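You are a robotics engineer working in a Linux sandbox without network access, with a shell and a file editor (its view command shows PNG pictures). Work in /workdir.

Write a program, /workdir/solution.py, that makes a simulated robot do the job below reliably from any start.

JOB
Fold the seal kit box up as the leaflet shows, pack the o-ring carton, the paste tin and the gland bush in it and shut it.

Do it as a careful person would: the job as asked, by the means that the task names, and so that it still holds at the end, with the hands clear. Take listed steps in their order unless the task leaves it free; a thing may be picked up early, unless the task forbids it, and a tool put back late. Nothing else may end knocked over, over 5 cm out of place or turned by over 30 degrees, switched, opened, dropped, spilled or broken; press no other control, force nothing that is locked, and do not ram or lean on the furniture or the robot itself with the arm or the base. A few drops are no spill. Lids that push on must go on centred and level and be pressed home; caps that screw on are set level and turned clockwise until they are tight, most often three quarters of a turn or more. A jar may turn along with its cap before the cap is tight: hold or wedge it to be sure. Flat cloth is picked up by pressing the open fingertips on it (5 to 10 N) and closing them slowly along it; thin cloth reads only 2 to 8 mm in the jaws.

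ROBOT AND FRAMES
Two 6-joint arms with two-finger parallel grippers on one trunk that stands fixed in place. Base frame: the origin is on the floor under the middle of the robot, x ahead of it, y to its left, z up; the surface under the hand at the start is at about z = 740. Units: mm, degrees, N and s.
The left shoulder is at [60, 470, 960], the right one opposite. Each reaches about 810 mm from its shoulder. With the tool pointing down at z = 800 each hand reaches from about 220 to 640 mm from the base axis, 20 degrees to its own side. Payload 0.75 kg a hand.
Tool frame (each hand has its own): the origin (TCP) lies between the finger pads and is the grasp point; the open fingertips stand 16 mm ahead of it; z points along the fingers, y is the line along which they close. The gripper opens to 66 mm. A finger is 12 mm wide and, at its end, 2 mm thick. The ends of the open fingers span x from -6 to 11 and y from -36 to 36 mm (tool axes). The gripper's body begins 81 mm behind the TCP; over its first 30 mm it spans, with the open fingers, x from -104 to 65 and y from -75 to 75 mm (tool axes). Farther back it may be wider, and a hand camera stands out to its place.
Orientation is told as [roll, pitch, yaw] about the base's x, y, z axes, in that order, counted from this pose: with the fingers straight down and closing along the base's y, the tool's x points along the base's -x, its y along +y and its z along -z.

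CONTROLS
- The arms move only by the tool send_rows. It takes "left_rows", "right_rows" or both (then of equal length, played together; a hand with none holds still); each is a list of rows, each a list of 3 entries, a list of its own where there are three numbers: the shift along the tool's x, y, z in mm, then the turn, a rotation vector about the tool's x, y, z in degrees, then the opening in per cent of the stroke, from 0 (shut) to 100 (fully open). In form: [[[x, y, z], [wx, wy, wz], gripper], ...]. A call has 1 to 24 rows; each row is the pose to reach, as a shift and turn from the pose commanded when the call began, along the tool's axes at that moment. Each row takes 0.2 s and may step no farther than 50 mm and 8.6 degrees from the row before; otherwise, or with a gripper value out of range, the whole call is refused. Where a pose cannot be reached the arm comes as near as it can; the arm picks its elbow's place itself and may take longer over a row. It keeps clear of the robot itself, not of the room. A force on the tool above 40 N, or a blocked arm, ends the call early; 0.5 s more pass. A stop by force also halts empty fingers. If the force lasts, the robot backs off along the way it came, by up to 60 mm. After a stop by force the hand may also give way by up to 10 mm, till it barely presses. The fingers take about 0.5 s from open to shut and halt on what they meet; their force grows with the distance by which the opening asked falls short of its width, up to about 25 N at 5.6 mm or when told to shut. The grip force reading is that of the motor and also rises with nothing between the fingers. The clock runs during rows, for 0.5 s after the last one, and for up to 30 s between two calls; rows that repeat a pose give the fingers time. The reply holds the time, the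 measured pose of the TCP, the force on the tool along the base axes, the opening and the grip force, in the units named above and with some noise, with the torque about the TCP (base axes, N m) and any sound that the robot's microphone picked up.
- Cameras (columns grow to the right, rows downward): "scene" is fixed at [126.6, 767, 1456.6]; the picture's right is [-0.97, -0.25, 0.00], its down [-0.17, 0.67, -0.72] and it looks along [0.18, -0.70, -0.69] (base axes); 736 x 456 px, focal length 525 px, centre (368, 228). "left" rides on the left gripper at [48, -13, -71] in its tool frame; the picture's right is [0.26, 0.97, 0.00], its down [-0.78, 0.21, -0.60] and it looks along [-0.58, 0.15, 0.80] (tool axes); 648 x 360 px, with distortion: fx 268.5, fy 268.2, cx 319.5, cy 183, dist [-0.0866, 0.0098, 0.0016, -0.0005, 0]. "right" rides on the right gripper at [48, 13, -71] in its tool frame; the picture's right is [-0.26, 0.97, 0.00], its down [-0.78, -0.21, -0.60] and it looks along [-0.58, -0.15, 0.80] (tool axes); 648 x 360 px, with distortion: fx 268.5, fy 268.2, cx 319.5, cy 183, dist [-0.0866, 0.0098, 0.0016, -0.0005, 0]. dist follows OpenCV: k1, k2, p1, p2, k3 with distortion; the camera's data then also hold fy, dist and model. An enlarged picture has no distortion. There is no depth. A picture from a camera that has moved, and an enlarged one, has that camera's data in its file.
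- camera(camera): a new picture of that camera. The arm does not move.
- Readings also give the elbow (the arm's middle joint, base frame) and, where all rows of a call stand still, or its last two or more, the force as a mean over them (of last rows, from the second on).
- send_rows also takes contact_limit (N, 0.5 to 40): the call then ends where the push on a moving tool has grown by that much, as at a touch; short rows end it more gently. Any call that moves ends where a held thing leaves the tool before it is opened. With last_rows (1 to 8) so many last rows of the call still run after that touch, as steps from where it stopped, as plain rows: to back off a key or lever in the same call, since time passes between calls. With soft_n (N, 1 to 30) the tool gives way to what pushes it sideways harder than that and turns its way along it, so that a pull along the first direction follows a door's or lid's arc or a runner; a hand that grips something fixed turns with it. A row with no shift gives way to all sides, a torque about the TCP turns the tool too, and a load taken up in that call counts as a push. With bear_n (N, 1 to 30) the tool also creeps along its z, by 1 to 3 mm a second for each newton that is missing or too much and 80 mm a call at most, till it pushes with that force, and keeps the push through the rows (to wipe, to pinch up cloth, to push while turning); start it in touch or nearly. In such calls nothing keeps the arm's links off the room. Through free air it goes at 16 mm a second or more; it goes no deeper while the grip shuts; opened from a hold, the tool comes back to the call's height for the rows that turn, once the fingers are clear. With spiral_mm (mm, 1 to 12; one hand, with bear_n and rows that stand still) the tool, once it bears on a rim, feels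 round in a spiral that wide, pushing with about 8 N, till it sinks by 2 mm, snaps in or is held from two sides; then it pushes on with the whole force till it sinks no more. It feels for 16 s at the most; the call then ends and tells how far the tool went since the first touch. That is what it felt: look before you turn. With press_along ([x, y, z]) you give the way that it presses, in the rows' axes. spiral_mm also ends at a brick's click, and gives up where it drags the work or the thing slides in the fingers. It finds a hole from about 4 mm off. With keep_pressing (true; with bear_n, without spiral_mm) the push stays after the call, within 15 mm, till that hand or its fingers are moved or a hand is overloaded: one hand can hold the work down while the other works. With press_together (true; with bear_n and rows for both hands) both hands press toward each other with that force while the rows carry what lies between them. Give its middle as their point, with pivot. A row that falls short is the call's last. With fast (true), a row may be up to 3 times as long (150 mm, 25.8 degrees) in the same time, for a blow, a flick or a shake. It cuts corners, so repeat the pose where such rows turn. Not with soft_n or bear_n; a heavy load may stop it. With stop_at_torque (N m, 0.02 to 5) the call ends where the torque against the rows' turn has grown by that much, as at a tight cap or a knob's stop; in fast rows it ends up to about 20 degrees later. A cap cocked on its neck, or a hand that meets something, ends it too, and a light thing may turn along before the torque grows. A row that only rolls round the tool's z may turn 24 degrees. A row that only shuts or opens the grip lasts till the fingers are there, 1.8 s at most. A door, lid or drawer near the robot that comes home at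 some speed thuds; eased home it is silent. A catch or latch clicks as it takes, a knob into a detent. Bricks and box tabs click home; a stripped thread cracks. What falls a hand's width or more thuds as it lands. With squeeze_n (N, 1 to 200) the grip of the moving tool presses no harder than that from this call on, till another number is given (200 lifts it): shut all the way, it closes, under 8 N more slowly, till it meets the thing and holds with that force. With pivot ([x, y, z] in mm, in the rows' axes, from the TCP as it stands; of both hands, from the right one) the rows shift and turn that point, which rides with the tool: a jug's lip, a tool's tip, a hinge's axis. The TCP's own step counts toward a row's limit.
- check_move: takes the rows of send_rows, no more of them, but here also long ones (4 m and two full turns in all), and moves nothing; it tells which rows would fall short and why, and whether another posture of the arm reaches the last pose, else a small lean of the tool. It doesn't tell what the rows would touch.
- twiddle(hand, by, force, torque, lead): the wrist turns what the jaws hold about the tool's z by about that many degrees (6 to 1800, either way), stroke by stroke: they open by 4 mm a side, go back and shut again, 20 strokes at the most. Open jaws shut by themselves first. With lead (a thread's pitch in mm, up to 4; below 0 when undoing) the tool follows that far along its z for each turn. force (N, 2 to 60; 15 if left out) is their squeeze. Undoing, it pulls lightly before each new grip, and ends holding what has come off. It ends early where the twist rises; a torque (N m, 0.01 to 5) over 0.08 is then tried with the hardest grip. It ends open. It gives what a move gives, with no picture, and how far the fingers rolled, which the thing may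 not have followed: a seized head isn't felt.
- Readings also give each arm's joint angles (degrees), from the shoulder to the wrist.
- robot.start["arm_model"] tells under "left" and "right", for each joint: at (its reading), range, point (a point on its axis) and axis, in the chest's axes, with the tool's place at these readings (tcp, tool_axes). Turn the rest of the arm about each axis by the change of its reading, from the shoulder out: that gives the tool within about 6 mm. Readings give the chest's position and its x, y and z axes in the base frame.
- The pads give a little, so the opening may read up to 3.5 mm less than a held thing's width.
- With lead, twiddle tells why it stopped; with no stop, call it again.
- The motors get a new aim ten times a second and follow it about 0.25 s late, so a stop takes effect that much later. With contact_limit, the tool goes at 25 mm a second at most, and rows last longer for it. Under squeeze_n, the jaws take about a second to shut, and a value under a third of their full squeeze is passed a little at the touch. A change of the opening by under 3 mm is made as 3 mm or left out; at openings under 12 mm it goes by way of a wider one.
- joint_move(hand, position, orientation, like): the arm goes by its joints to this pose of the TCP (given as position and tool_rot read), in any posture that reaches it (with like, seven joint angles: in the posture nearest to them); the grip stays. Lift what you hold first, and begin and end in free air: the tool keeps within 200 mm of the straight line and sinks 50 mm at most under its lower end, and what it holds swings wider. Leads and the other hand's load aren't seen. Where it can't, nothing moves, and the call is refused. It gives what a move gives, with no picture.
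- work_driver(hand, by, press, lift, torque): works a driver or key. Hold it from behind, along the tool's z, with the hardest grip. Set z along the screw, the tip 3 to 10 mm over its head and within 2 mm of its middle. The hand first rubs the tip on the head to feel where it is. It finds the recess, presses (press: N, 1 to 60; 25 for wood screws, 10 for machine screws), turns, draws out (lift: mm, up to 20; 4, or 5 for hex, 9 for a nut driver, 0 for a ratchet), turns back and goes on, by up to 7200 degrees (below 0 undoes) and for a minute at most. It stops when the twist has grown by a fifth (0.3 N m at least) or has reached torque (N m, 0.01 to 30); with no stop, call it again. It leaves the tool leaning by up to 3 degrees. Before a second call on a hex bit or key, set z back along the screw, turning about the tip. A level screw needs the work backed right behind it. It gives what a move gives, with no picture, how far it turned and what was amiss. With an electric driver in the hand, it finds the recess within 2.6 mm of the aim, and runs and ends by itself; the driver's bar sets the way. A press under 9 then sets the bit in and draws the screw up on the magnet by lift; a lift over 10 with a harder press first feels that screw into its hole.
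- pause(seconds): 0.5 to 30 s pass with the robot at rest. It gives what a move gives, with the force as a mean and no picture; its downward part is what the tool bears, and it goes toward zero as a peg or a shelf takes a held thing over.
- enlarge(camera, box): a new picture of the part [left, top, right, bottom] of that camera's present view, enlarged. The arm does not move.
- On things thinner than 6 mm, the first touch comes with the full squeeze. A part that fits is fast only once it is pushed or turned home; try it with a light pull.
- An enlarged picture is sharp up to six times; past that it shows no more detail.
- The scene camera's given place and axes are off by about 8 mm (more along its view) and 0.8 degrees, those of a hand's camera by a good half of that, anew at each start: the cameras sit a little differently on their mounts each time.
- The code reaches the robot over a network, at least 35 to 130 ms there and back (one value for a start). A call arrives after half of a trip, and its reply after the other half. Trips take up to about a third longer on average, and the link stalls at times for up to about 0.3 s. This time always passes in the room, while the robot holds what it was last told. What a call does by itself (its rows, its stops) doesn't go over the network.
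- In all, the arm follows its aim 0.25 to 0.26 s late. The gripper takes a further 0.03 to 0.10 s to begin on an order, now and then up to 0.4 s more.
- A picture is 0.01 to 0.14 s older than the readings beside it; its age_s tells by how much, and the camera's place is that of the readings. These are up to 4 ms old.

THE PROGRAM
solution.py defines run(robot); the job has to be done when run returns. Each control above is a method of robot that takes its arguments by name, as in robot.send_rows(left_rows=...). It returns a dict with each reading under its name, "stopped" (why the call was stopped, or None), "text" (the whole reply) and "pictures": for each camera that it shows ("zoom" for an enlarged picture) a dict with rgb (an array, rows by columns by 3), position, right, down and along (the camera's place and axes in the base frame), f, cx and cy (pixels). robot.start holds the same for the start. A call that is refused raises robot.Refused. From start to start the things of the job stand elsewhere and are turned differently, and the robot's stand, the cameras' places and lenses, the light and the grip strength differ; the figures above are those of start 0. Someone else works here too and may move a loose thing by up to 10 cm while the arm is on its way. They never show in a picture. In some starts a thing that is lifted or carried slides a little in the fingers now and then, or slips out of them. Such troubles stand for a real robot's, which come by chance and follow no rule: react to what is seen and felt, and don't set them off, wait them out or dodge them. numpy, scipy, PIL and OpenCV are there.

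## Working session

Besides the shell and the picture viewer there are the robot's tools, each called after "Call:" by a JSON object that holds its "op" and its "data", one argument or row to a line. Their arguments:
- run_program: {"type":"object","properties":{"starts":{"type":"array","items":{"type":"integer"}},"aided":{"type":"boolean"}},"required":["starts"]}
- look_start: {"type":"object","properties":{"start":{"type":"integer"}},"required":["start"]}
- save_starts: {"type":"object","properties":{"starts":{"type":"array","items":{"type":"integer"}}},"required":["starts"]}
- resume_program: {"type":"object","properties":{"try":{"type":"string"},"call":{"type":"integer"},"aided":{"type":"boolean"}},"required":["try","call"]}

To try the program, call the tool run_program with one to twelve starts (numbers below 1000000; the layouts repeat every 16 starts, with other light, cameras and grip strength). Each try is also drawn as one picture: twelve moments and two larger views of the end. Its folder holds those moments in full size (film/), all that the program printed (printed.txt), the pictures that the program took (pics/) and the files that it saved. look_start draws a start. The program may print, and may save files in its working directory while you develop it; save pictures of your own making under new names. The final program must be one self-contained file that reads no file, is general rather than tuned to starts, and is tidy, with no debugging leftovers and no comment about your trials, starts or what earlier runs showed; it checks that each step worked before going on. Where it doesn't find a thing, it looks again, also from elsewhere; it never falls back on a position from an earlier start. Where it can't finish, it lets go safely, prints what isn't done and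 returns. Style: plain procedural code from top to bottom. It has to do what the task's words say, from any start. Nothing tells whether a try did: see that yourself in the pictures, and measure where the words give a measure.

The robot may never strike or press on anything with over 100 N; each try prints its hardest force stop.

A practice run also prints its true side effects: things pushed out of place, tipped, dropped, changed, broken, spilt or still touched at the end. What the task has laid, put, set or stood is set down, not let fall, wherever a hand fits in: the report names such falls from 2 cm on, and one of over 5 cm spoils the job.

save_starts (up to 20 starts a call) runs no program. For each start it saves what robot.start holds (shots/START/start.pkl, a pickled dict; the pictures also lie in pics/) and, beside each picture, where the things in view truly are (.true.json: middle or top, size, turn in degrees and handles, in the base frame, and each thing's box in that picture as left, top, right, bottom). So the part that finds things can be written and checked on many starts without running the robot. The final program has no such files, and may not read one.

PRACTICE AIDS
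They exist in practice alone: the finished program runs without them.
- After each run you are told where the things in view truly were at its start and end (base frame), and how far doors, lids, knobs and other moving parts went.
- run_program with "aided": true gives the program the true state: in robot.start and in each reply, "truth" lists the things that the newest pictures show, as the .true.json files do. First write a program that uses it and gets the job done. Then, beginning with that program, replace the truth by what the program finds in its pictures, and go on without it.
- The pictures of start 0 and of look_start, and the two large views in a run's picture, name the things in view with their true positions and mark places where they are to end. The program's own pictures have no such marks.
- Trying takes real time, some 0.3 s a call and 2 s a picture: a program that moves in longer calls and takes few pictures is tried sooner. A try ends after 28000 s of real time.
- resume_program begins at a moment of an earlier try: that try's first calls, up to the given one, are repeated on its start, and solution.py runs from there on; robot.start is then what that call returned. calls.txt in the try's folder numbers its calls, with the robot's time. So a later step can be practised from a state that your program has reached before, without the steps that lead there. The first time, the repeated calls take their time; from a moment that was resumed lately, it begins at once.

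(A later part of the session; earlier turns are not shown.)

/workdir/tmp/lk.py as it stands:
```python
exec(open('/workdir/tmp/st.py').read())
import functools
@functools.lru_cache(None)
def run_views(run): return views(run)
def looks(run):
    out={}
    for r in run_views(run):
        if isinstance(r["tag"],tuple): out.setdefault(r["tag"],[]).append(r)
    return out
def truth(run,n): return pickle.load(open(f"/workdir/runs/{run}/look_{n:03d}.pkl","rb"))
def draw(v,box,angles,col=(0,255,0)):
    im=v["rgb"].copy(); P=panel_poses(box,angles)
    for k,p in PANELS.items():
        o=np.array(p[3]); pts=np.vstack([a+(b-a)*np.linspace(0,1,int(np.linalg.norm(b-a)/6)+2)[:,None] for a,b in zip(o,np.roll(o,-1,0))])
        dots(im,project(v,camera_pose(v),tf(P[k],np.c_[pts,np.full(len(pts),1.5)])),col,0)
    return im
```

```bash
cd /workdir; export OMP_NUM_THREADS=1 OPENBLAS_NUM_THREADS=1; (timeout 200 python3 tmp/tk.py 060_start5 0 > tmp/o2.txt 2>&1 &); timeout 200 python3 tmp/tk.py 060_start12 0; sleep 3; cat tmp/o2.txt; tail -1 tmp/o1.txt
```

```text
1 far sc 0.85 d 0.8 0.1 0.2 key 0.8~1.6 of 6 {}
2 far sc 0.84 d 0.6 0.1 0.2 key 1.1~4.1 of 24 {}
3 far sc 0.77 d 0.2 -0.8 0.1 key -0.9~0.5 of 88 {'far front ear': '-4/-13', 'far back ear': '-1/-13'}
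4 far sc 0.80 d -0.2 0.3 0.2 key -0.3~0.5 of 88 {}
5 near sc 0.81 d -0.1 0.5 0.3 key -2.0~5.2 of 12 {}
6 near sc 0.81 d -0.1 0.1 0.4 key -0.4~1.4 of 27 {}
7 near sc 0.81 d -0.4 0.5 0.2 key 0.1~0.4 of 88 {'near front ear': '-1/-14', 'near back ear': '-0/-14'}
8 far sc 0.80 d -1.0 0.1 0.3 key -0.4~0.5 of 87 {}
9 far back ear sc 0.79 d -0.7 0.4 0.2 key 1.9~0.7 of 89 {}
10 near back ear sc 0.80 d -1.1 0.1 0.2 key 1.3~0.7 of 89 {}
11 far front ear sc 0.78 d -0.7 -0.2 0.3 key 0.5~0.7 of 89 {}
12 near front ear sc 0.77 d -1.0 0.1 0.3 key -0.5~0.8 of 88 {}
13 inner sc 0.77 d -1.0 0.2 0.1 key -3.9~6.4 of 13 {'inner': '9/13'}
14 inner sc 0.72 d -0.6 0.2 0.2 key 8.4~5.1 of 22 {'inner': '30/22'}
15 front sc 0.75 d -0.3 0.3 0.2 key 1.0~1.3 of 49 {}
16 far sc 0.77 d -0.2 1.4 0.1 key -1.3~0.5 of 88 {}
17 inner sc 0.72 d 0.0 -2.2 0.2 key -9.7~0.1 of 100 {}
18 inner sc 0.74 d -0.2 -1.0 0.2 key 2.2~0.1 of 88 {}
19 far sc 0.74 d -0.2 -0.8 0.2 key 0.1~0.1 of 90 {}
20 back sc 0.74 d -1.8 0.0 -0.2 key 0.2~0.6 of 40 {}
21 far wing sc 0.72 d -2.2 -0.1 -0.2 key 8.5~2.9 of 0 {}
22 far wing sc 0.72 d -0.5 0.3 -0.0 key 25.2~6.4 of 0 {}
23 far wing sc 0.68 d -0.4 0.0 0.1 key 0.4~5.5 of 34 {'lid': '1/-2', 'flap': '-3/0'}
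24 far wing sc 0.72 d -0.3 -0.2 0.3 key -1.2~0.8 of 92 {}
25 near wing sc 0.74 d 0.5 0.3 0.2 key -26.0~3.7 of 20 {'near wing': '-6/20'}
26 far wing sc 0.71 d -1.7 -0.0 -0.0 key -2.2~0.8 of 91 {}
27 near wing sc 0.75 d -1.1 0.6 0.3 key 0.8~0.5 of 86 {}
28 flap sc 0.72 d -1.7 0.8 0.0 key 8.2~5.5 of 19 {'flap': '27/19'}
29 flap sc 0.71 d -1.4 0.0 0.0 key -0.1~0.6 of 80 {}
30 back sc 0.76 d 0.2 -0.5 0.2 key -0.7~0.9 of 37 {}
31 far sc 0.71 d -0.1 -1.2 0.5 key -0.1~0.1 of 90 {}
32 floor sc 0.70 d -0.5 -0.9 0.5 key 0.0~0.2 of 0 {}
33 floor sc 0.70 d -0.1 -1.1 0.4 key 0.0~0.2 of 0 {}
34 floor sc 0.70 d -0.2 -1.0 0.4 key 0.0~0.2 of 0 {}
35 lid sc 0.86 d -0.8 0.3 -0.4 key -6.2~0.5 of 93 {'lid': '86/93', 'flap': '80/87', 'far back ear': '86/90'}
060_start12 (0,) mean [-0.53, -0.09, 0.17, -0.62, 0.36] sd [0.68, 0.67, 0.18, 5.01, 0.06] max [2.2, 2.2, 0.5, 26.0, 0.5]
1 far sc 0.87 d 1.1 0.5 0.1 key 1.1~1.3 of 0 {}
2 far sc 0.87 d 1.2 0.0 0.1 key 2.3~1.6 of 4 {}
3 far sc 0.86 d 1.6 -0.2 0.2 key 3.1~4.4 of 20 {'far': '23/20', 'near': '4/0'}
4 far sc 0.77 d -0.2 -0.6 -0.1 key -2.7~0.6 of 88 {'far front ear': '-4/-14', 'far back ear': '-1/-15'}
5 far sc 0.81 d 0.0 0.5 0.0 key 0.5~0.5 of 88 {}
6 near sc 0.81 d -0.7 -0.2 0.1 key -0.9~6.4 of 10 {}
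7 near sc 0.80 d 0.5 -0.2 0.2 key -2.9~2.1 of 25 {}
8 near sc 0.80 d 0.1 0.0 0.1 key 0.7~0.4 of 89 {'near front ear': '1/-16', 'near back ear': '-1/-17'}
9 far sc 0.81 d 0.1 -0.5 0.2 key -0.6~0.5 of 88 {}
10 far back ear sc 0.80 d 0.3 -0.2 0.2 key -0.4~0.8 of 89 {}
11 near back ear sc 0.78 d -0.3 -0.3 0.2 key 1.3~0.7 of 89 {}
12 far front ear sc 0.78 d 0.2 -0.1 0.2 key 0.9~0.7 of 88 {}
13 near front ear sc 0.77 d -0.0 0.1 0.2 key -0.4~0.8 of 88 {}
14 inner sc 0.77 d 0.0 0.6 0.1 key -4.5~6.3 of 12 {'inner': '8/12'}
15 inner sc 0.72 d -0.0 0.3 0.0 key 12.0~4.4 of 22 {'inner': '34/22'}
16 front sc 0.76 d 0.2 0.2 0.1 key 0.7~1.4 of 0 {}
17 far sc 0.78 d 0.2 -0.1 0.1 key -1.2~0.5 of 88 {}
18 inner sc 0.57 d 1.2 -88.2 2.1 key -25.3~6.4 of 46 {'front': '113/6', 'inner': '21/46', 'far': '112/88', 'far front ear': '70/87', 'far back ear': '0/88', 'near': '93/89'}
19 inner sc 0.74 d -0.3 -0.4 0.1 key 2.8~2.9 of 46 {}
20 far sc 0.75 d 1.2 -0.1 -0.1 key -0.9~0.6 of 87 {}
21 floor sc 0.67 d 3.1 -2.2 0.7 key 0.0~0.2 of 0 {'back': '53/-0', 'far': '108/87', 'far back ear': '-17/88', 'near': '92/88', 'near back ear': '-4/88'}
22 far wing sc 0.78 d 0.6 -0.9 0.0 key 1.4~2.5 of 0 {}
23 far wing sc 0.78 d 0.4 -1.1 0.1 key 1.7~3.0 of 4 {}
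24 far wing sc 0.77 d 0.5 -1.1 0.1 key 6.7~6.5 of 20 {'far wing': '27/20'}
25 far wing sc 0.75 d 0.5 -0.5 0.5 key -3.3~0.9 of 89 {'far wing': '86/89'}
26 near wing sc 0.76 d 0.2 -0.3 0.4 key -21.3~5.4 of 14 {'near wing': '-7/14'}
27 near wing sc 0.75 d -0.5 -0.7 -0.2 key -3.0~3.5 of 28 {'near wing': '25/28'}
28 near wing sc 0.76 d -0.4 -0.2 -0.2 key -1.6~0.6 of 90 {}
29 flap sc 0.73 d 0.8 -0.8 0.4 key 12.5~5.3 of 20 {'flap': '32/20'}
30 flap sc 0.76 d 0.7 -1.1 0.4 key -0.4~0.7 of 78 {}
31 floor sc 0.76 d 0.8 -1.1 0.4 key 0.0~0.2 of 0 {}
32 floor sc 0.74 d 0.5 -0.2 0.2 key 0.0~0.2 of 0 {}
33 floor sc 0.74 d 0.7 -0.2 0.2 key 0.0~0.2 of 0 {}
060_start5 (0,) mean [0.4, -0.34, 0.16, 0.11, 0.4] sd [0.71, 0.56, 0.19, 5.28, 0.05] max [3.1, 2.2, 0.7, 21.3, 0.6]
060_start5 (1, 2) mean [1.38, -0.95, 0.28, -0.17, 0.89] sd [0.64, 0.67, 0.14, 1.71, 0.32] max [2.4, 2.3, 0.5, 4.5, 2.4]
```

```bash
cd /workdir; export OMP_NUM_THREADS=1 OPENBLAS_NUM_THREADS=1; for p in 1 2; do for r in 060_start5 060_start12; do timeout 200 python3 tmp/tk.py $r $p | awk '{for(i=1;i<=NF;i++) if($i=="key"){split($(i+1),a,"~"); if (a[1]>3.5||a[1]<-3.5) print}}' | cut -c1-150; done; echo; done
```

```text
8 near sc 0.76 d -2.9 0.9 0.3 key -21.1~0.5 of 89 {'near': '68/89', 'near front ear': '-9/-16', 'near back ear': '3/-17'}
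14 inner sc 0.78 d 1.2 -0.3 0.1 key -4.7~4.4 of 12 {'inner': '8/12'}
18 inner sc 0.53 d 0.0 -86.5 1.3 key 81.6~7.1 of 46 {'front': '-4/6', 'inner': '128/46', 'far back ear': '-7/88', 'near back ear': '72/88'}
19 inner sc 0.75 d 0.0 -1.1 0.0 key 15.3~3.7 of 46 {'inner': '62/46'}
22 far wing sc 0.72 d 2.3 -1.6 0.6 key 92.7~1.2 of 0 {'flap': '-3/0', 'far wing': '93/0'}
23 far wing sc 0.72 d 1.9 -1.0 0.4 key 88.2~1.2 of 4 {'flap': '-3/0', 'far wing': '92/4'}
24 far wing sc 0.73 d 2.1 -1.6 0.6 key 56.1~1.7 of 20 {'far wing': '76/20'}
25 far wing sc 0.75 d 2.3 -0.8 0.8 key -4.0~1.3 of 89 {'far wing': '85/89'}
28 near wing sc 0.75 d 1.5 -0.8 0.8 key -20.2~0.9 of 90 {'far wing': '86/89', 'near wing': '70/90'}
7 near sc 0.77 d -1.7 0.8 0.1 key -22.1~0.5 of 88 {'near': '66/88', 'near front ear': '-8/-14'}
17 inner sc 0.76 d 0.1 -0.7 0.1 key -9.7~0.1 of 100 {}
21 far wing sc 0.80 d -0.7 -0.1 -0.0 key 5.6~1.4 of 0 {}
22 far wing sc 0.73 d -0.6 0.3 0.1 key 79.3~1.6 of 0 {}
23 far wing sc 0.76 d -0.4 -0.2 0.2 key 8.5~4.9 of 34 {'far wing': '42/34'}
27 near wing sc 0.79 d -0.3 -0.1 0.4 key -22.1~0.8 of 86 {'near wing': '64/86'}

6 near sc 0.82 d 1.6 -0.6 0.1 key -16.9~6.0 of 10 {'near': '-7/10'}
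7 near sc 0.81 d 2.8 -0.3 0.2 key -53.0~1.4 of 25 {'near': '-28/25'}
14 inner sc 0.78 d 1.8 -1.3 -0.0 key 5.1~3.5 of 12 {'inner': '17/12'}
15 inner sc 0.78 d 1.8 -1.5 0.0 key 3.8~3.2 of 22 {'inner': '26/22'}
18 inner sc 0.57 d -1.0 -89.2 1.7 key -27.8~6.2 of 46 {'front': '75/6', 'inner': '19/46', 'far': '128/88', 'near': '71/89'}
29 flap sc 0.77 d 1.8 -1.4 0.2 key 10.4~4.1 of 20 {'flap': '30/20'}
5 near sc 0.80 d 0.5 2.3 0.5 key -23.7~3.1 of 12 {'near': '-11/12'}
6 near sc 0.80 d 1.2 2.6 0.5 key -57.3~1.1 of 27 {'near': '-30/27'}
13 inner sc 0.76 d -0.4 0.7 0.1 key 4.8~3.5 of 13 {'inner': '18/13'}
17 inner sc 0.74 d -0.7 -1.3 -0.0 key -9.7~0.1 of 100 {}
22 far wing sc 0.68 d 0.5 0.9 0.3 key 21.1~2.4 of 0 {}
23 far wing sc 0.65 d -3.2 -1.8 -0.4 key 4.4~3.0 of 34 {'far wing': '38/34'}
```

```bash
cd /workdir; ls; ls dev tmp | head -100; wc -l dev/*.py | tail -70
```

```text
dev
pics
runs
shots
solution.py
start0
tmp
dev:
a_base.py
b_room.py
c_box.py
d_see.py
d_track.py
e1.py
e2.py
e3.py
e_hold.py
f_fold.py
fake.py
g_ears.py
h_front.py
i_lid.py
j_pack.py
k_job.py
kin.py
lib0.py
mk.py
plot.py
vis.py
x1.py
x10.py
x11.py
x12.py
x13.py
x14.py
x15.py
x16.py
x17.py
x18.py
x19.py
x2.py
x20.py
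x21.py
x22.py
x23.py
x24.py
x25.py
x26.py
x27.py
x28.py
x29.py
x3.py
x30.py
x31.py
x32.py
x33.py
x34.py
x35.py
x36.py
x37.py
x38.py
x4.py
x5.py
x6.py
x7.py
x8.py
x9.py
z_dev.py

tmp:
a.png
b.png
cal.pkl
cal1.py
cal12.pkl
cal2.pkl
cal2.py
cal3.py
cal4.py
cal5.py
cal6.pkl
cal7.pkl
cal_12_left.png
cal_12_right.png
cal_8_left.png
cal_8_right.png
dev_backup_1
fail0.pkl
fail1.pkl
fail12.pkl
fail2.pkl
fail3.pkl
fail4.pkl
fail5.pkl
fail9.pkl
fk
fm.py
fr.py
gr.py
lay.py
leaf.json
leaf0.png
leaf1.png
lg.py
lk.py
log.pkl
lv.pkl
   289 dev/a_base.py
   134 dev/b_room.py
    94 dev/c_box.py
   354 dev/d_see.py
   172 dev/d_track.py
    12 dev/e1.py
    28 dev/e2.py
    14 dev/e3.py
    57 dev/e_hold.py
   280 dev/f_fold.py
    58 dev/fake.py
    58 dev/g_ears.py
   131 dev/h_front.py
   120 dev/i_lid.py
   139 dev/j_pack.py
    65 dev/k_job.py
    58 dev/kin.py
    57 dev/lib0.py
     8 dev/mk.py
    13 dev/plot.py
    81 dev/vis.py
    27 dev/x1.py
    23 dev/x10.py
    33 dev/x11.py
    29 dev/x12.py
    33 dev/x13.py
    10 dev/x14.py
    26 dev/x15.py
    28 dev/x16.py
    38 dev/x17.py
     7 dev/x18.py
    22 dev/x19.py
    25 dev/x2.py
    13 dev/x20.py
     6 dev/x21.py
     9 dev/x22.py
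    11 dev/x23.py
     9 dev/x24.py
    17 dev/x25.py
     6 dev/x26.py
    13 dev/x27.py
     6 dev/x28.py
    24 dev/x29.py
    26 dev/x3.py
    13 dev/x30.py
     5 dev/x31.py
     4 dev/x32.py
     9 dev/x33.py
     5 dev/x34.py
     7 dev/x35.py
     5 dev/x36.py
    12 dev/x37.py
     2 dev/x38.py
    13 dev/x4.py
     6 dev/x5.py
    27 dev/x6.py
    29 dev/x7.py
    20 dev/x8.py
    19 dev/x9.py
    99 dev/z_dev.py
  2938 total
```

```bash
cd /workdir; cat dev/mk.py; cat dev/a_base.py dev/b_room.py
```

```text
"""mk.py exp.py [run_dir mark]: builds solution.py from the parts, with an optional saved state."""
import sys, glob, pickle, base64
src = "".join(open(f).read() for f in sorted(glob.glob("/workdir/dev/[a-y]_*.py"))) + open("/workdir/dev/z_dev.py").read()
if len(sys.argv) > 2:
    m = pickle.load(open(glob.glob(f"/workdir/runs/{sys.argv[2]}*/marks.pkl")[0], "rb"))[sys.argv[3]]
    src += f"STATE = {base64.b64encode(pickle.dumps(m))!r}\n"; print("resume call", m[0])
open("/workdir/solution.py", "w").write(src + open(sys.argv[1]).read())
compile(open("/workdir/solution.py").read(), "solution.py", "exec")
import re
from itertools import islice, product

import numpy as np
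import cv2
from scipy.spatial.transform import Rotation

HANDS = ("left", "right")
SIDE = {"left": -1.0, "right": 1.0}
OTHER = {"left": "right", "right": "left"}
TABLE = 740.0
UP = np.array([0, 0, 1.0])
R0 = np.diag([-1.0, 1.0, -1.0])
S = {}          # all that the program knows at the moment


class Failed(Exception):
    """A step could not be done."""


# ---------------------------------------------------------------- geometry

def unit(v):
    v = np.asarray(v, float)
    return v / np.linalg.norm(v)


def sin(a):
    return np.sin(np.radians(a))


def cos(a):
    return np.cos(np.radians(a))


def rx(a):
    return np.array([[1, 0, 0], [0, cos(a), -sin(a)], [0, sin(a), cos(a)]])


def ry(a):
    return np.array([[cos(a), 0, sin(a)], [0, 1, 0], [-sin(a), 0, cos(a)]])


def rz(a):
    return np.array([[cos(a), -sin(a), 0], [sin(a), cos(a), 0], [0, 0, 1]])


def rv(v):
    """Rotation matrix of a rotation vector in degrees."""
    return cv2.Rodrigues(np.radians(np.asarray(v, float)))[0]


def vr(R):
    return Rotation.from_matrix(R).as_rotvec(degrees=True)


def pose(p, R=np.eye(3)):
    T = np.eye(4)
    T[:3, :3], T[:3, 3] = R, p
    return T


def inv(T):
    return pose(-T[:3, :3].T @ T[:3, 3], T[:3, :3].T)


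def tf(T, P):
    return np.asarray(P, float) @ T[:3, :3].T + T[:3, 3]


def delta(x):
    return pose(x[:3], rv(x[3:6]))


def yaw_of(T):
    return np.degrees(np.arctan2(T[1, 0], T[0, 0]))


def blend(A, B, s):
    return pose(A[:3, 3] * (1 - s) + B[:3, 3] * s, A[:3, :3] @ rv(vr(A[:3, :3].T @ B[:3, :3]) * s))


def apart(A, B):
    """Distance and angle between two poses."""
    c = (np.trace(A[:3, :3].T @ B[:3, :3]) - 1) / 2
    return np.linalg.norm(A[:3, 3] - B[:3, 3]), np.degrees(np.arccos(np.clip(c, -1, 1)))


def lean(bearing, tilt, roll=0.0):
    """Tool whose wrist leans toward the bearing; at roll 0 the hand camera is on the under side."""
    return rz(bearing) @ ry(tilt) @ rz(180 + roll) @ R0


# ---------------------------------------------------------------- the arms

TOOL = np.array([[0, 0, 1.0], [0, 1, 0], [-1, 0, 0]])
UPPER, FORE, HAND = np.hypot(60, 300), 300.0, 199.8
LIMITS = np.array([[-175, 175], [-104, 70], [2, 178], [-175, 175], [-105, 126], [-175, 175.0]])
FRICTION = np.array([0.24, 0.62, 0.5, 0.2, 0.15, 0.25])     # degrees by which a joint trails its aim
SOFTNESS = np.array([0.78, 0.24, 0.255, 1.11, 0.715, 1.1])      # degrees by which it gives to 1 N m
NONE = np.zeros(3)


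def chain(h, q):
    """Tool pose, and a point and the axis of every joint."""
    s = SIDE[h]
    shoulder = np.array([60, -470 * s, 960.0])
    R1 = rz(s * q[0])
    elbow = shoulder + R1 @ ry(q[1]) @ [60, 0, 300]
    R3 = R1 @ ry(q[1] + q[2] - 90)
    wrist = elbow + R3[:, 0] * FORE
    R4 = R3 @ rx(s * q[3])
    R6 = R4 @ ry(q[4]) @ rx(s * q[5])
    points = np.array([shoulder, shoulder, elbow, wrist, wrist, wrist])
    axes = np.array([[0, 0, s], R1[:, 1], R1[:, 1], s * R3[:, 0], R4[:, 1], s * R6[:, 0]])
    base = S[h]["base"]
    return base @ pose(wrist + R6[:, 0] * HAND, R6 @ TOOL), tf(base, points), axes @ base[:3, :3].T


def fk(h, q):
    return chain(h, q)[0]


def ik(h, T, near=None):
    """Joint angles for a tool pose, with the wrist nearest to a given posture; None if out of reach."""
    s, T = SIDE[h], inv(S[h]["base"]) @ T
    d = T[:3, 3] - T[:3, 2] * HAND - [60, -470 * s, 960]
    L = np.linalg.norm(d)
    if not 100 < L < UPPER + FORE - 0.05:
        return None
    q0 = s * np.degrees(np.arctan2(d[1], d[0]))
    up = np.degrees(np.arctan2(np.hypot(d[0], d[1]), d[2]) - np.arccos((UPPER**2 + L * L - FORE**2) / (2 * UPPER * L)))
    q1 = up - np.degrees(np.arctan2(60, 300))
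    q2 = up + 180 - np.degrees(np.arccos((UPPER**2 + FORE**2 - L * L) / (2 * UPPER * FORE))) - q1
    M = (rz(s * q0) @ ry(q1 + q2 - 90)).T @ T[:3, :3] @ TOOL.T
    a, b, c = np.degrees([np.arctan2(M[1, 0], -M[2, 0]), np.arccos(np.clip(M[0, 0], -1, 1)), np.arctan2(M[0, 1], M[0, 2])])
    both = (np.array([[q0, q1, q2, s * a, b, s * c], [q0, q1, q2, s * a + 180, -b, s * c + 180]]) + 180) % 360 - 180
    if near is None:
        return both[0]
    return both[np.abs(both - near)[:, 3:5].sum(1).argmin()]


def sag(h, q):
    """Degrees by which each joint gives under the arm's own weight."""
    T, points, axes = chain(h, q)
    torque = np.zeros(6)
    for last, at, kg in ((1, points[1] + 0.65 * (points[2] - points[1]), 0.8),
                         (2, points[2] + 0.55 * (points[3] - points[2]), 0.75),
                         (5, tf(T, [-8, 0, -125]), 0.75)):
        r = at - points[:last + 1]
        torque[:last + 1] += 0.0062 * kg * (r[:, 0] * axes[:last + 1, 1] - r[:, 1] * axes[:last + 1, 0])
    return torque * SOFTNESS


def strain(h, q, push):
    """Degrees by which each joint has to be sent past its place for the fingertips to push with a force (and torque)."""
    T, points, axes = chain(h, q)
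    torque = np.cross(tf(T, [4, 0, 16]) - points, push[:3]) / 1000 + (push[3:] if len(push) > 3 else 0)
    return (torque * axes).sum(1) * SOFTNESS


def read_pose(h, reply):
    return pose(reply[h + "_position"], Rotation.from_euler("xyz", reply[h + "_tool_rot"], degrees=True).as_matrix() @ R0)


def take_readings(reply):
    for h in HANDS:
        rough = np.delete(np.array(reply[h + "_joint angles"], float), 2)
        q = ik(h, S[h]["base"] @ read_pose(h, reply), rough)
        S[h]["q"] = rough if q is None else q
        S[h]["width"] = reply[h + "_width"]
        S[h]["force"] = np.array(reply[h + "_contact_force"], float)
    S["clicks"] = S.get("clicks", 0) + sum(line.count("click") for line in reply["text"].split("\n") if line.startswith("heard"))


def here(h):
    """Where the tool truly is."""
    return fk(h, S[h]["q"] + S[h]["offset"])


def aimed(h):
    """Where the tool was last sent."""
    return fk(h, S[h]["aim"])


def begin(robot):
    S.update(robot=robot, box=pose([360, 130, TABLE]), angles=dict.fromkeys(PANELS, 0.0), items={}, picks={},
             fixtures=UNSEEN_FIXTURES, spare=0)
    for h in HANDS:
        picture = robot.start["pictures"][h]
        lens = dict({k: picture[k] for k in ("f", "fy", "cx", "cy", "dist")}, size=picture["rgb"].shape[1::-1])
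        S[h] = {"offset": np.zeros(6), "mount": np.zeros(6), "base": np.eye(4), "lens": lens,
                "seat": inv(read_pose(h, robot.start)) @ given_pose(picture)}
    take_readings(robot.start)
    for h in HANDS:
        rebase(h)
        S[h]["grip"] = min(100.0, S[h]["width"] / 0.66)


def rebase(h):
    """Work out the pose that the motors were told from the pose where the free arm has come to rest."""
    arm = S[h]
    arm.update(told=fk(h, arm["q"] - sag(h, arm["q"])), aim=arm["q"] + arm["offset"], drag=np.zeros(6), past=np.zeros(6),
               push=NONE, trim=NONE, unsure=False)


def follow(targets, resume, **options):
    """Send the motors through poses and openings. A stop makes the robot forget what it was told."""
    steps = {h: [(S[h]["told"], None)] for h in targets}
    for i in range(max(map(len, targets.values()))):
        now = {h: t[min(i, len(t) - 1)] for h, t in targets.items()}
        parts = int((np.array([apart(steps[h][-1][0], now[h][0]) for h in now]) / [45, 8.4]).max()) + 1
        for h, (T, grip) in now.items():
            steps[h] += [(blend(steps[h][-1][0], T, (k + 1) / parts), grip) for k in range(parts)]
    for first in range(0, len(steps[h]) - 1, 24):
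        rows = {}
        for h in steps:
            start = inv(steps[h][first][0])
            moves = [(start @ T, grip) for T, grip in steps[h][first + 1:first + 25]]
            rows[h + "_rows"] = [[T[:3, 3].tolist(), vr(T[:3, :3]).tolist(), float(grip)] for T, grip in moves]
            S[h]["told"] = steps[h][first + len(moves)][0]
        reply = S["robot"].send_rows(**rows, **options)
        take_readings(reply)
        if reply["stopped"]:
            print("stopped:", reply["stopped"])
            row = re.search(r"row (\d+)", reply["stopped"])
            rest = {h: steps[h][first + int(row[1]):] if row and h in steps else [(S[h]["told"], S[h]["grip"])] for h in HANDS}
            again = resume > 0 and row and "left the tool" in reply["stopped"]
            for h in HANDS:
                arm, touching = S[h], np.any(S[h]["push"])
                if not again:
                    rebase(h)
                arm.update(told=fk(h, arm["q"] - (0.3 if touching else 1) * sag(h, arm["q"])), unsure=True)
            return bool(again) and follow(rest, resume - 1, **options)
    return True


def play(paths, resume=3, **options):
    """Run rows, given for each hand as (true joint angles, opening, push); sag and friction are made up for."""
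    targets = {h: [] for h in paths}
    for h, path in paths.items():
        arm = S[h]
        for q, grip, push in path:
            past = strain(h, q, push)
            arm["drag"] = np.clip(arm["drag"] + (q + past - arm["aim"] - arm["past"]) / (0.3 * FRICTION), -1, 1)
            arm.update(aim=q, grip=grip, push=push, past=past)
            targets[h].append((pose(arm["trim"]) @ fk(h, q + past - arm["offset"] - sag(h, q) + FRICTION * arm["drag"]), grip))
    return follow(targets, resume, **options)


def through(h, poses, grip=None, step=12.0, start=None, push=NONE):
    """Rows along straight lines through the poses."""
    grip = S[h]["grip"] if grip is None else grip
    q = S[h]["aim"] if start is None else start
    A, rows = fk(h, q), []
    for B in poses:
        far, turn = apart(A, B)
        n = int(max(1, np.ceil(far / step), np.ceil(turn / 5.5)))
        for i in range(n):
            q = ik(h, blend(A, B, (i + 1) / n), q)
            if q is None:
                raise Failed(f"the {h} hand cannot reach where it has to go")
            rows.append((q, grip, np.asarray(push, float)))
        A = B
    return rows


def swing(h, postures, grip=None):
    """Rows along straight lines in joint space through the postures."""
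    grip = S[h]["grip"] if grip is None else grip
    a, rows = S[h]["aim"], []
    for b in postures:
        Ts = [fk(h, a + (b - a) * s) for s in np.linspace(0, 1, 13)]
        most = max(max(far / 32, turn / 6.3) for far, turn in map(apart, Ts, Ts[1:]))
        n = int(max(1, np.ceil(12 * most)))
        rows += [(a + (b - a) * (i + 1) / n, grip, NONE) for i in range(n)]
        a = b
    return rows


def settle(h):
    """Make up, till the next move through free air, for what the free hand has come to rest off its aim."""
    arm, target = S[h], S[h]["aim"]
    for within in (2.0, 3.0, 3.0):
        miss = here(h)[:3, 3] - fk(h, target)[:3, 3]
        if np.linalg.norm(miss) < within:
            return
        arm.update(trim=arm["trim"] - 0.85 * miss, aim=(target + arm["q"] + arm["offset"]) / 2)
        play({h: [(target, arm["grip"], NONE)] * 3})


# ---------------------------------------------------------------- keeping clear

def block(lo, hi, T=np.eye(4), spacing=30.0):
    """A cuboid: the inverse of its pose, its half sizes and points along its edges."""
    lo, hi = np.minimum(lo, hi).astype(float), np.maximum(lo, hi).astype(float)
    ticks = [np.linspace(a, b, int(np.ceil((b - a) / spacing)) + 1) for a, b in zip(lo, hi)]
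    grid = np.stack(np.meshgrid(*ticks), -1).reshape(-1, 3)
    edge = ((grid == lo) | (grid == hi)).sum(1) >= 2
    return inv(T @ pose((lo + hi) / 2))[None], (hi - lo)[None] / 2, tf(T, grid[edge])


def join(*shapes):
    return tuple(np.concatenate(part) for part in zip(*shapes))


def moved(T, shape):
    return shape[0] @ inv(T), shape[1], tf(T, shape[2])


def distance(points, shape):
    """Least distance of the points from the shape; below zero if one lies inside."""
    d = np.abs(points @ shape[0][:, :3, :3].transpose(0, 2, 1) + shape[0][:, None, :3, 3]) - shape[1][:, None]
    deepest = np.maximum(np.maximum(d[..., 0], d[..., 1]), d[..., 2]).min()
    d = np.maximum(d, 0)
    return deepest if deepest < 0 else np.sqrt(np.einsum("ijk,ijk->ij", d, d).min())


def gap(a, b):
    return min(distance(a[2], b), distance(b[2], a))


PALM = join(block([-20, -77, -100], [28, 77, -73]), block([-33, -33, -135], [33, 33, -100]),
            block([-107, -27, -141], [-33, 27, -103]), block([28, -25, -92], [70, 25, -70]),
            block([-42, -42, -240], [42, 42, -135], spacing=55))
FINGER = join(block([-24, 0, -73], [32, 27, -40]), block([-13, 0, -40], [22, 20, -15]),
              block([-5, 0, -15], [14, 11, 3]), block([-1, 0, 3], [10, 5, 16]))
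FOREARM = block([30, -38, -38], [300, 38, 38], spacing=45)
PLATFORM = block([-300, -700, 700], [170, 700, 833], spacing=2000)
UNSEEN_FIXTURES = [(block([0, -300, 0], [300, 600, 330], pose([450, 0, TABLE], ry(20)), 2000), 25),
                   (block([330, -700, TABLE], [650, -180, 900], spacing=2000), 25),
                   (block([0, -700, 700], [900, 700, 780], spacing=2000), 25)]


def fingers(width):
    return moved(pose([0, width / 2, 0]), FINGER), moved(pose([9, -width / 2, 0], rz(180)), FINGER)


def hand_shape(width):
    return join(PALM, *fingers(width))


def arm_shape(h, q, hand):
    T, points, axes = chain(h, q)
    along = unit(points[3] - points[2])
    forearm = pose(points[2], np.column_stack([along, axes[2], np.cross(along, axes[2])]))
    return join(moved(T, hand), moved(forearm, FOREARM))


def other_arm(h):
    o = OTHER[h]
    return arm_shape(o, S[o]["aim"], hand_shape(S[o]["width"]))


def joint_room(h, q):
    """Degrees left to the nearest end of a joint, to a straight wrist or to a straight elbow."""
    q = q - S[h]["offset"]
    return min((q - LIMITS[:, 0]).min(), (LIMITS[:, 1] - q).min(), q[4] - 10, q[2] - 18)


def room(h, q, hand, things=(), spare=0):
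    """Millimetres by which an arm keeps clear of the robot, the furniture and other things, beyond a margin."""
    arm = arm_shape(h, q, hand)
    as_read = tf(fk(h, q - S[h]["offset"]), hand[2])
    least = min(distance(as_read, PLATFORM) - 8, distance(arm[2], PLATFORM) - 5, *(gap(arm, s) - m for s, m in S["fixtures"]))
    return min(least - spare, arm[2][:len(PALM[2]), 2].min() - TABLE - 10, *(gap(arm, s) - m for s, m in things))


def postures(h, poses, width, things=(), spare=None):
    """Joint angles for a run of poses; None if one is out of reach or not clear."""
    qs, spare = [ik(h, T) for T in poses], S["spare"] if spare is None else spare
    if any(q is None or joint_room(h, q) < 3 + spare for q in qs) or any(np.abs(a - b).max() > 120 for a, b in zip(qs, qs[1:])):
        return None
    hand = hand_shape(width)
    return qs if all(room(h, q, hand, things, spare) >= 0 for q in qs) else None


def route(h, goal, hand, things):
    """Postures by which the arm gets to the goal without touching anything."""
    start = S[h]["aim"]
    ends = [min(0.0, room(h, q, hand, things)) - 1.5 for q in (start, goal)]

    def free(a, b):
        n = int(np.abs((b - a) * [8, 8, 7, 3, 4, 2]).max() / 14) + 2
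        least = min(ends[0] if a is start else 0, ends[1] if b is goal else 0)
        order = sorted(np.arange(1, n) / n, key=lambda s: (s * 4) % 1)
        return all(room(h, a + (b - a) * s, hand, things) >= least for s in order)

    def ways_out(q):
        T = fk(h, q)
        toward = unit(np.r_[[60, -470 * SIDE[h]] - T[:2, 3], 0])
        shifts = [d * v for d in (35, 70, 120, 180) for v in ([0, 0, 1.0], -T[:3, 2], [0, 0, 1] + 0.6 * toward) @ np.eye(3)]
        found = [ik(h, pose(shift) @ T) for shift in shifts]
        return [w for w in found if w is not None and joint_room(h, w) > 2 and room(h, w, hand, things) >= 0]

    if free(start, goal):
        return [goal]
    outs = [start] + [w for w in ways_out(start) if free(start, w)]
    ins = [goal] + [w for w in ways_out(goal) if free(w, goal)]
    for _, a, b in sorted(((i + j, a, b) for i, a in enumerate(outs) for j, b in enumerate(ins)), key=lambda t: t[0])[1:]:
        if free(a, b):
            return [w for w in (a, b) if w is not start and w is not goal] + [goal]
    rng = np.random.default_rng(0)
    for _ in range(150):
        a, b = outs[rng.integers(len(outs))], ins[rng.integers(len(ins))]
        via = (a + b) / 2 + [0, -15, -15, 0, 0, 0] + rng.normal(0, [15, 15, 20, 20, 20, 30])
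        if joint_room(h, via) > 2 and room(h, via, hand, things) >= 0 and free(a, via) and free(via, b):
            return [w for w in (a, via, b) if w is not start and w is not goal] + [goal]
    raise Failed(f"the {h} hand finds no free way")


def go(h, goal, grip=None, things=None):
    """Move an arm through free air to a posture."""
    grip = S[h]["grip"] if grip is None else grip
    things = surroundings(h) if things is None else things
    way = route(h, goal, hand_shape(max(S[h]["width"], grip * 0.66)), things)
    S[h]["trim"] = NONE
    if not play({h: swing(h, way, grip) + [(goal, grip, NONE)] * 2}):
        raise Failed(f"the {h} hand met something on its way")
    if S[h]["unsure"]:
        arm = S[h]
        arm.update(told=fk(h, arm["q"] - sag(h, arm["q"]) + FRICTION * arm["drag"]), aim=arm["q"] + arm["offset"], unsure=False)
        play({h: swing(h, [goal])})
```

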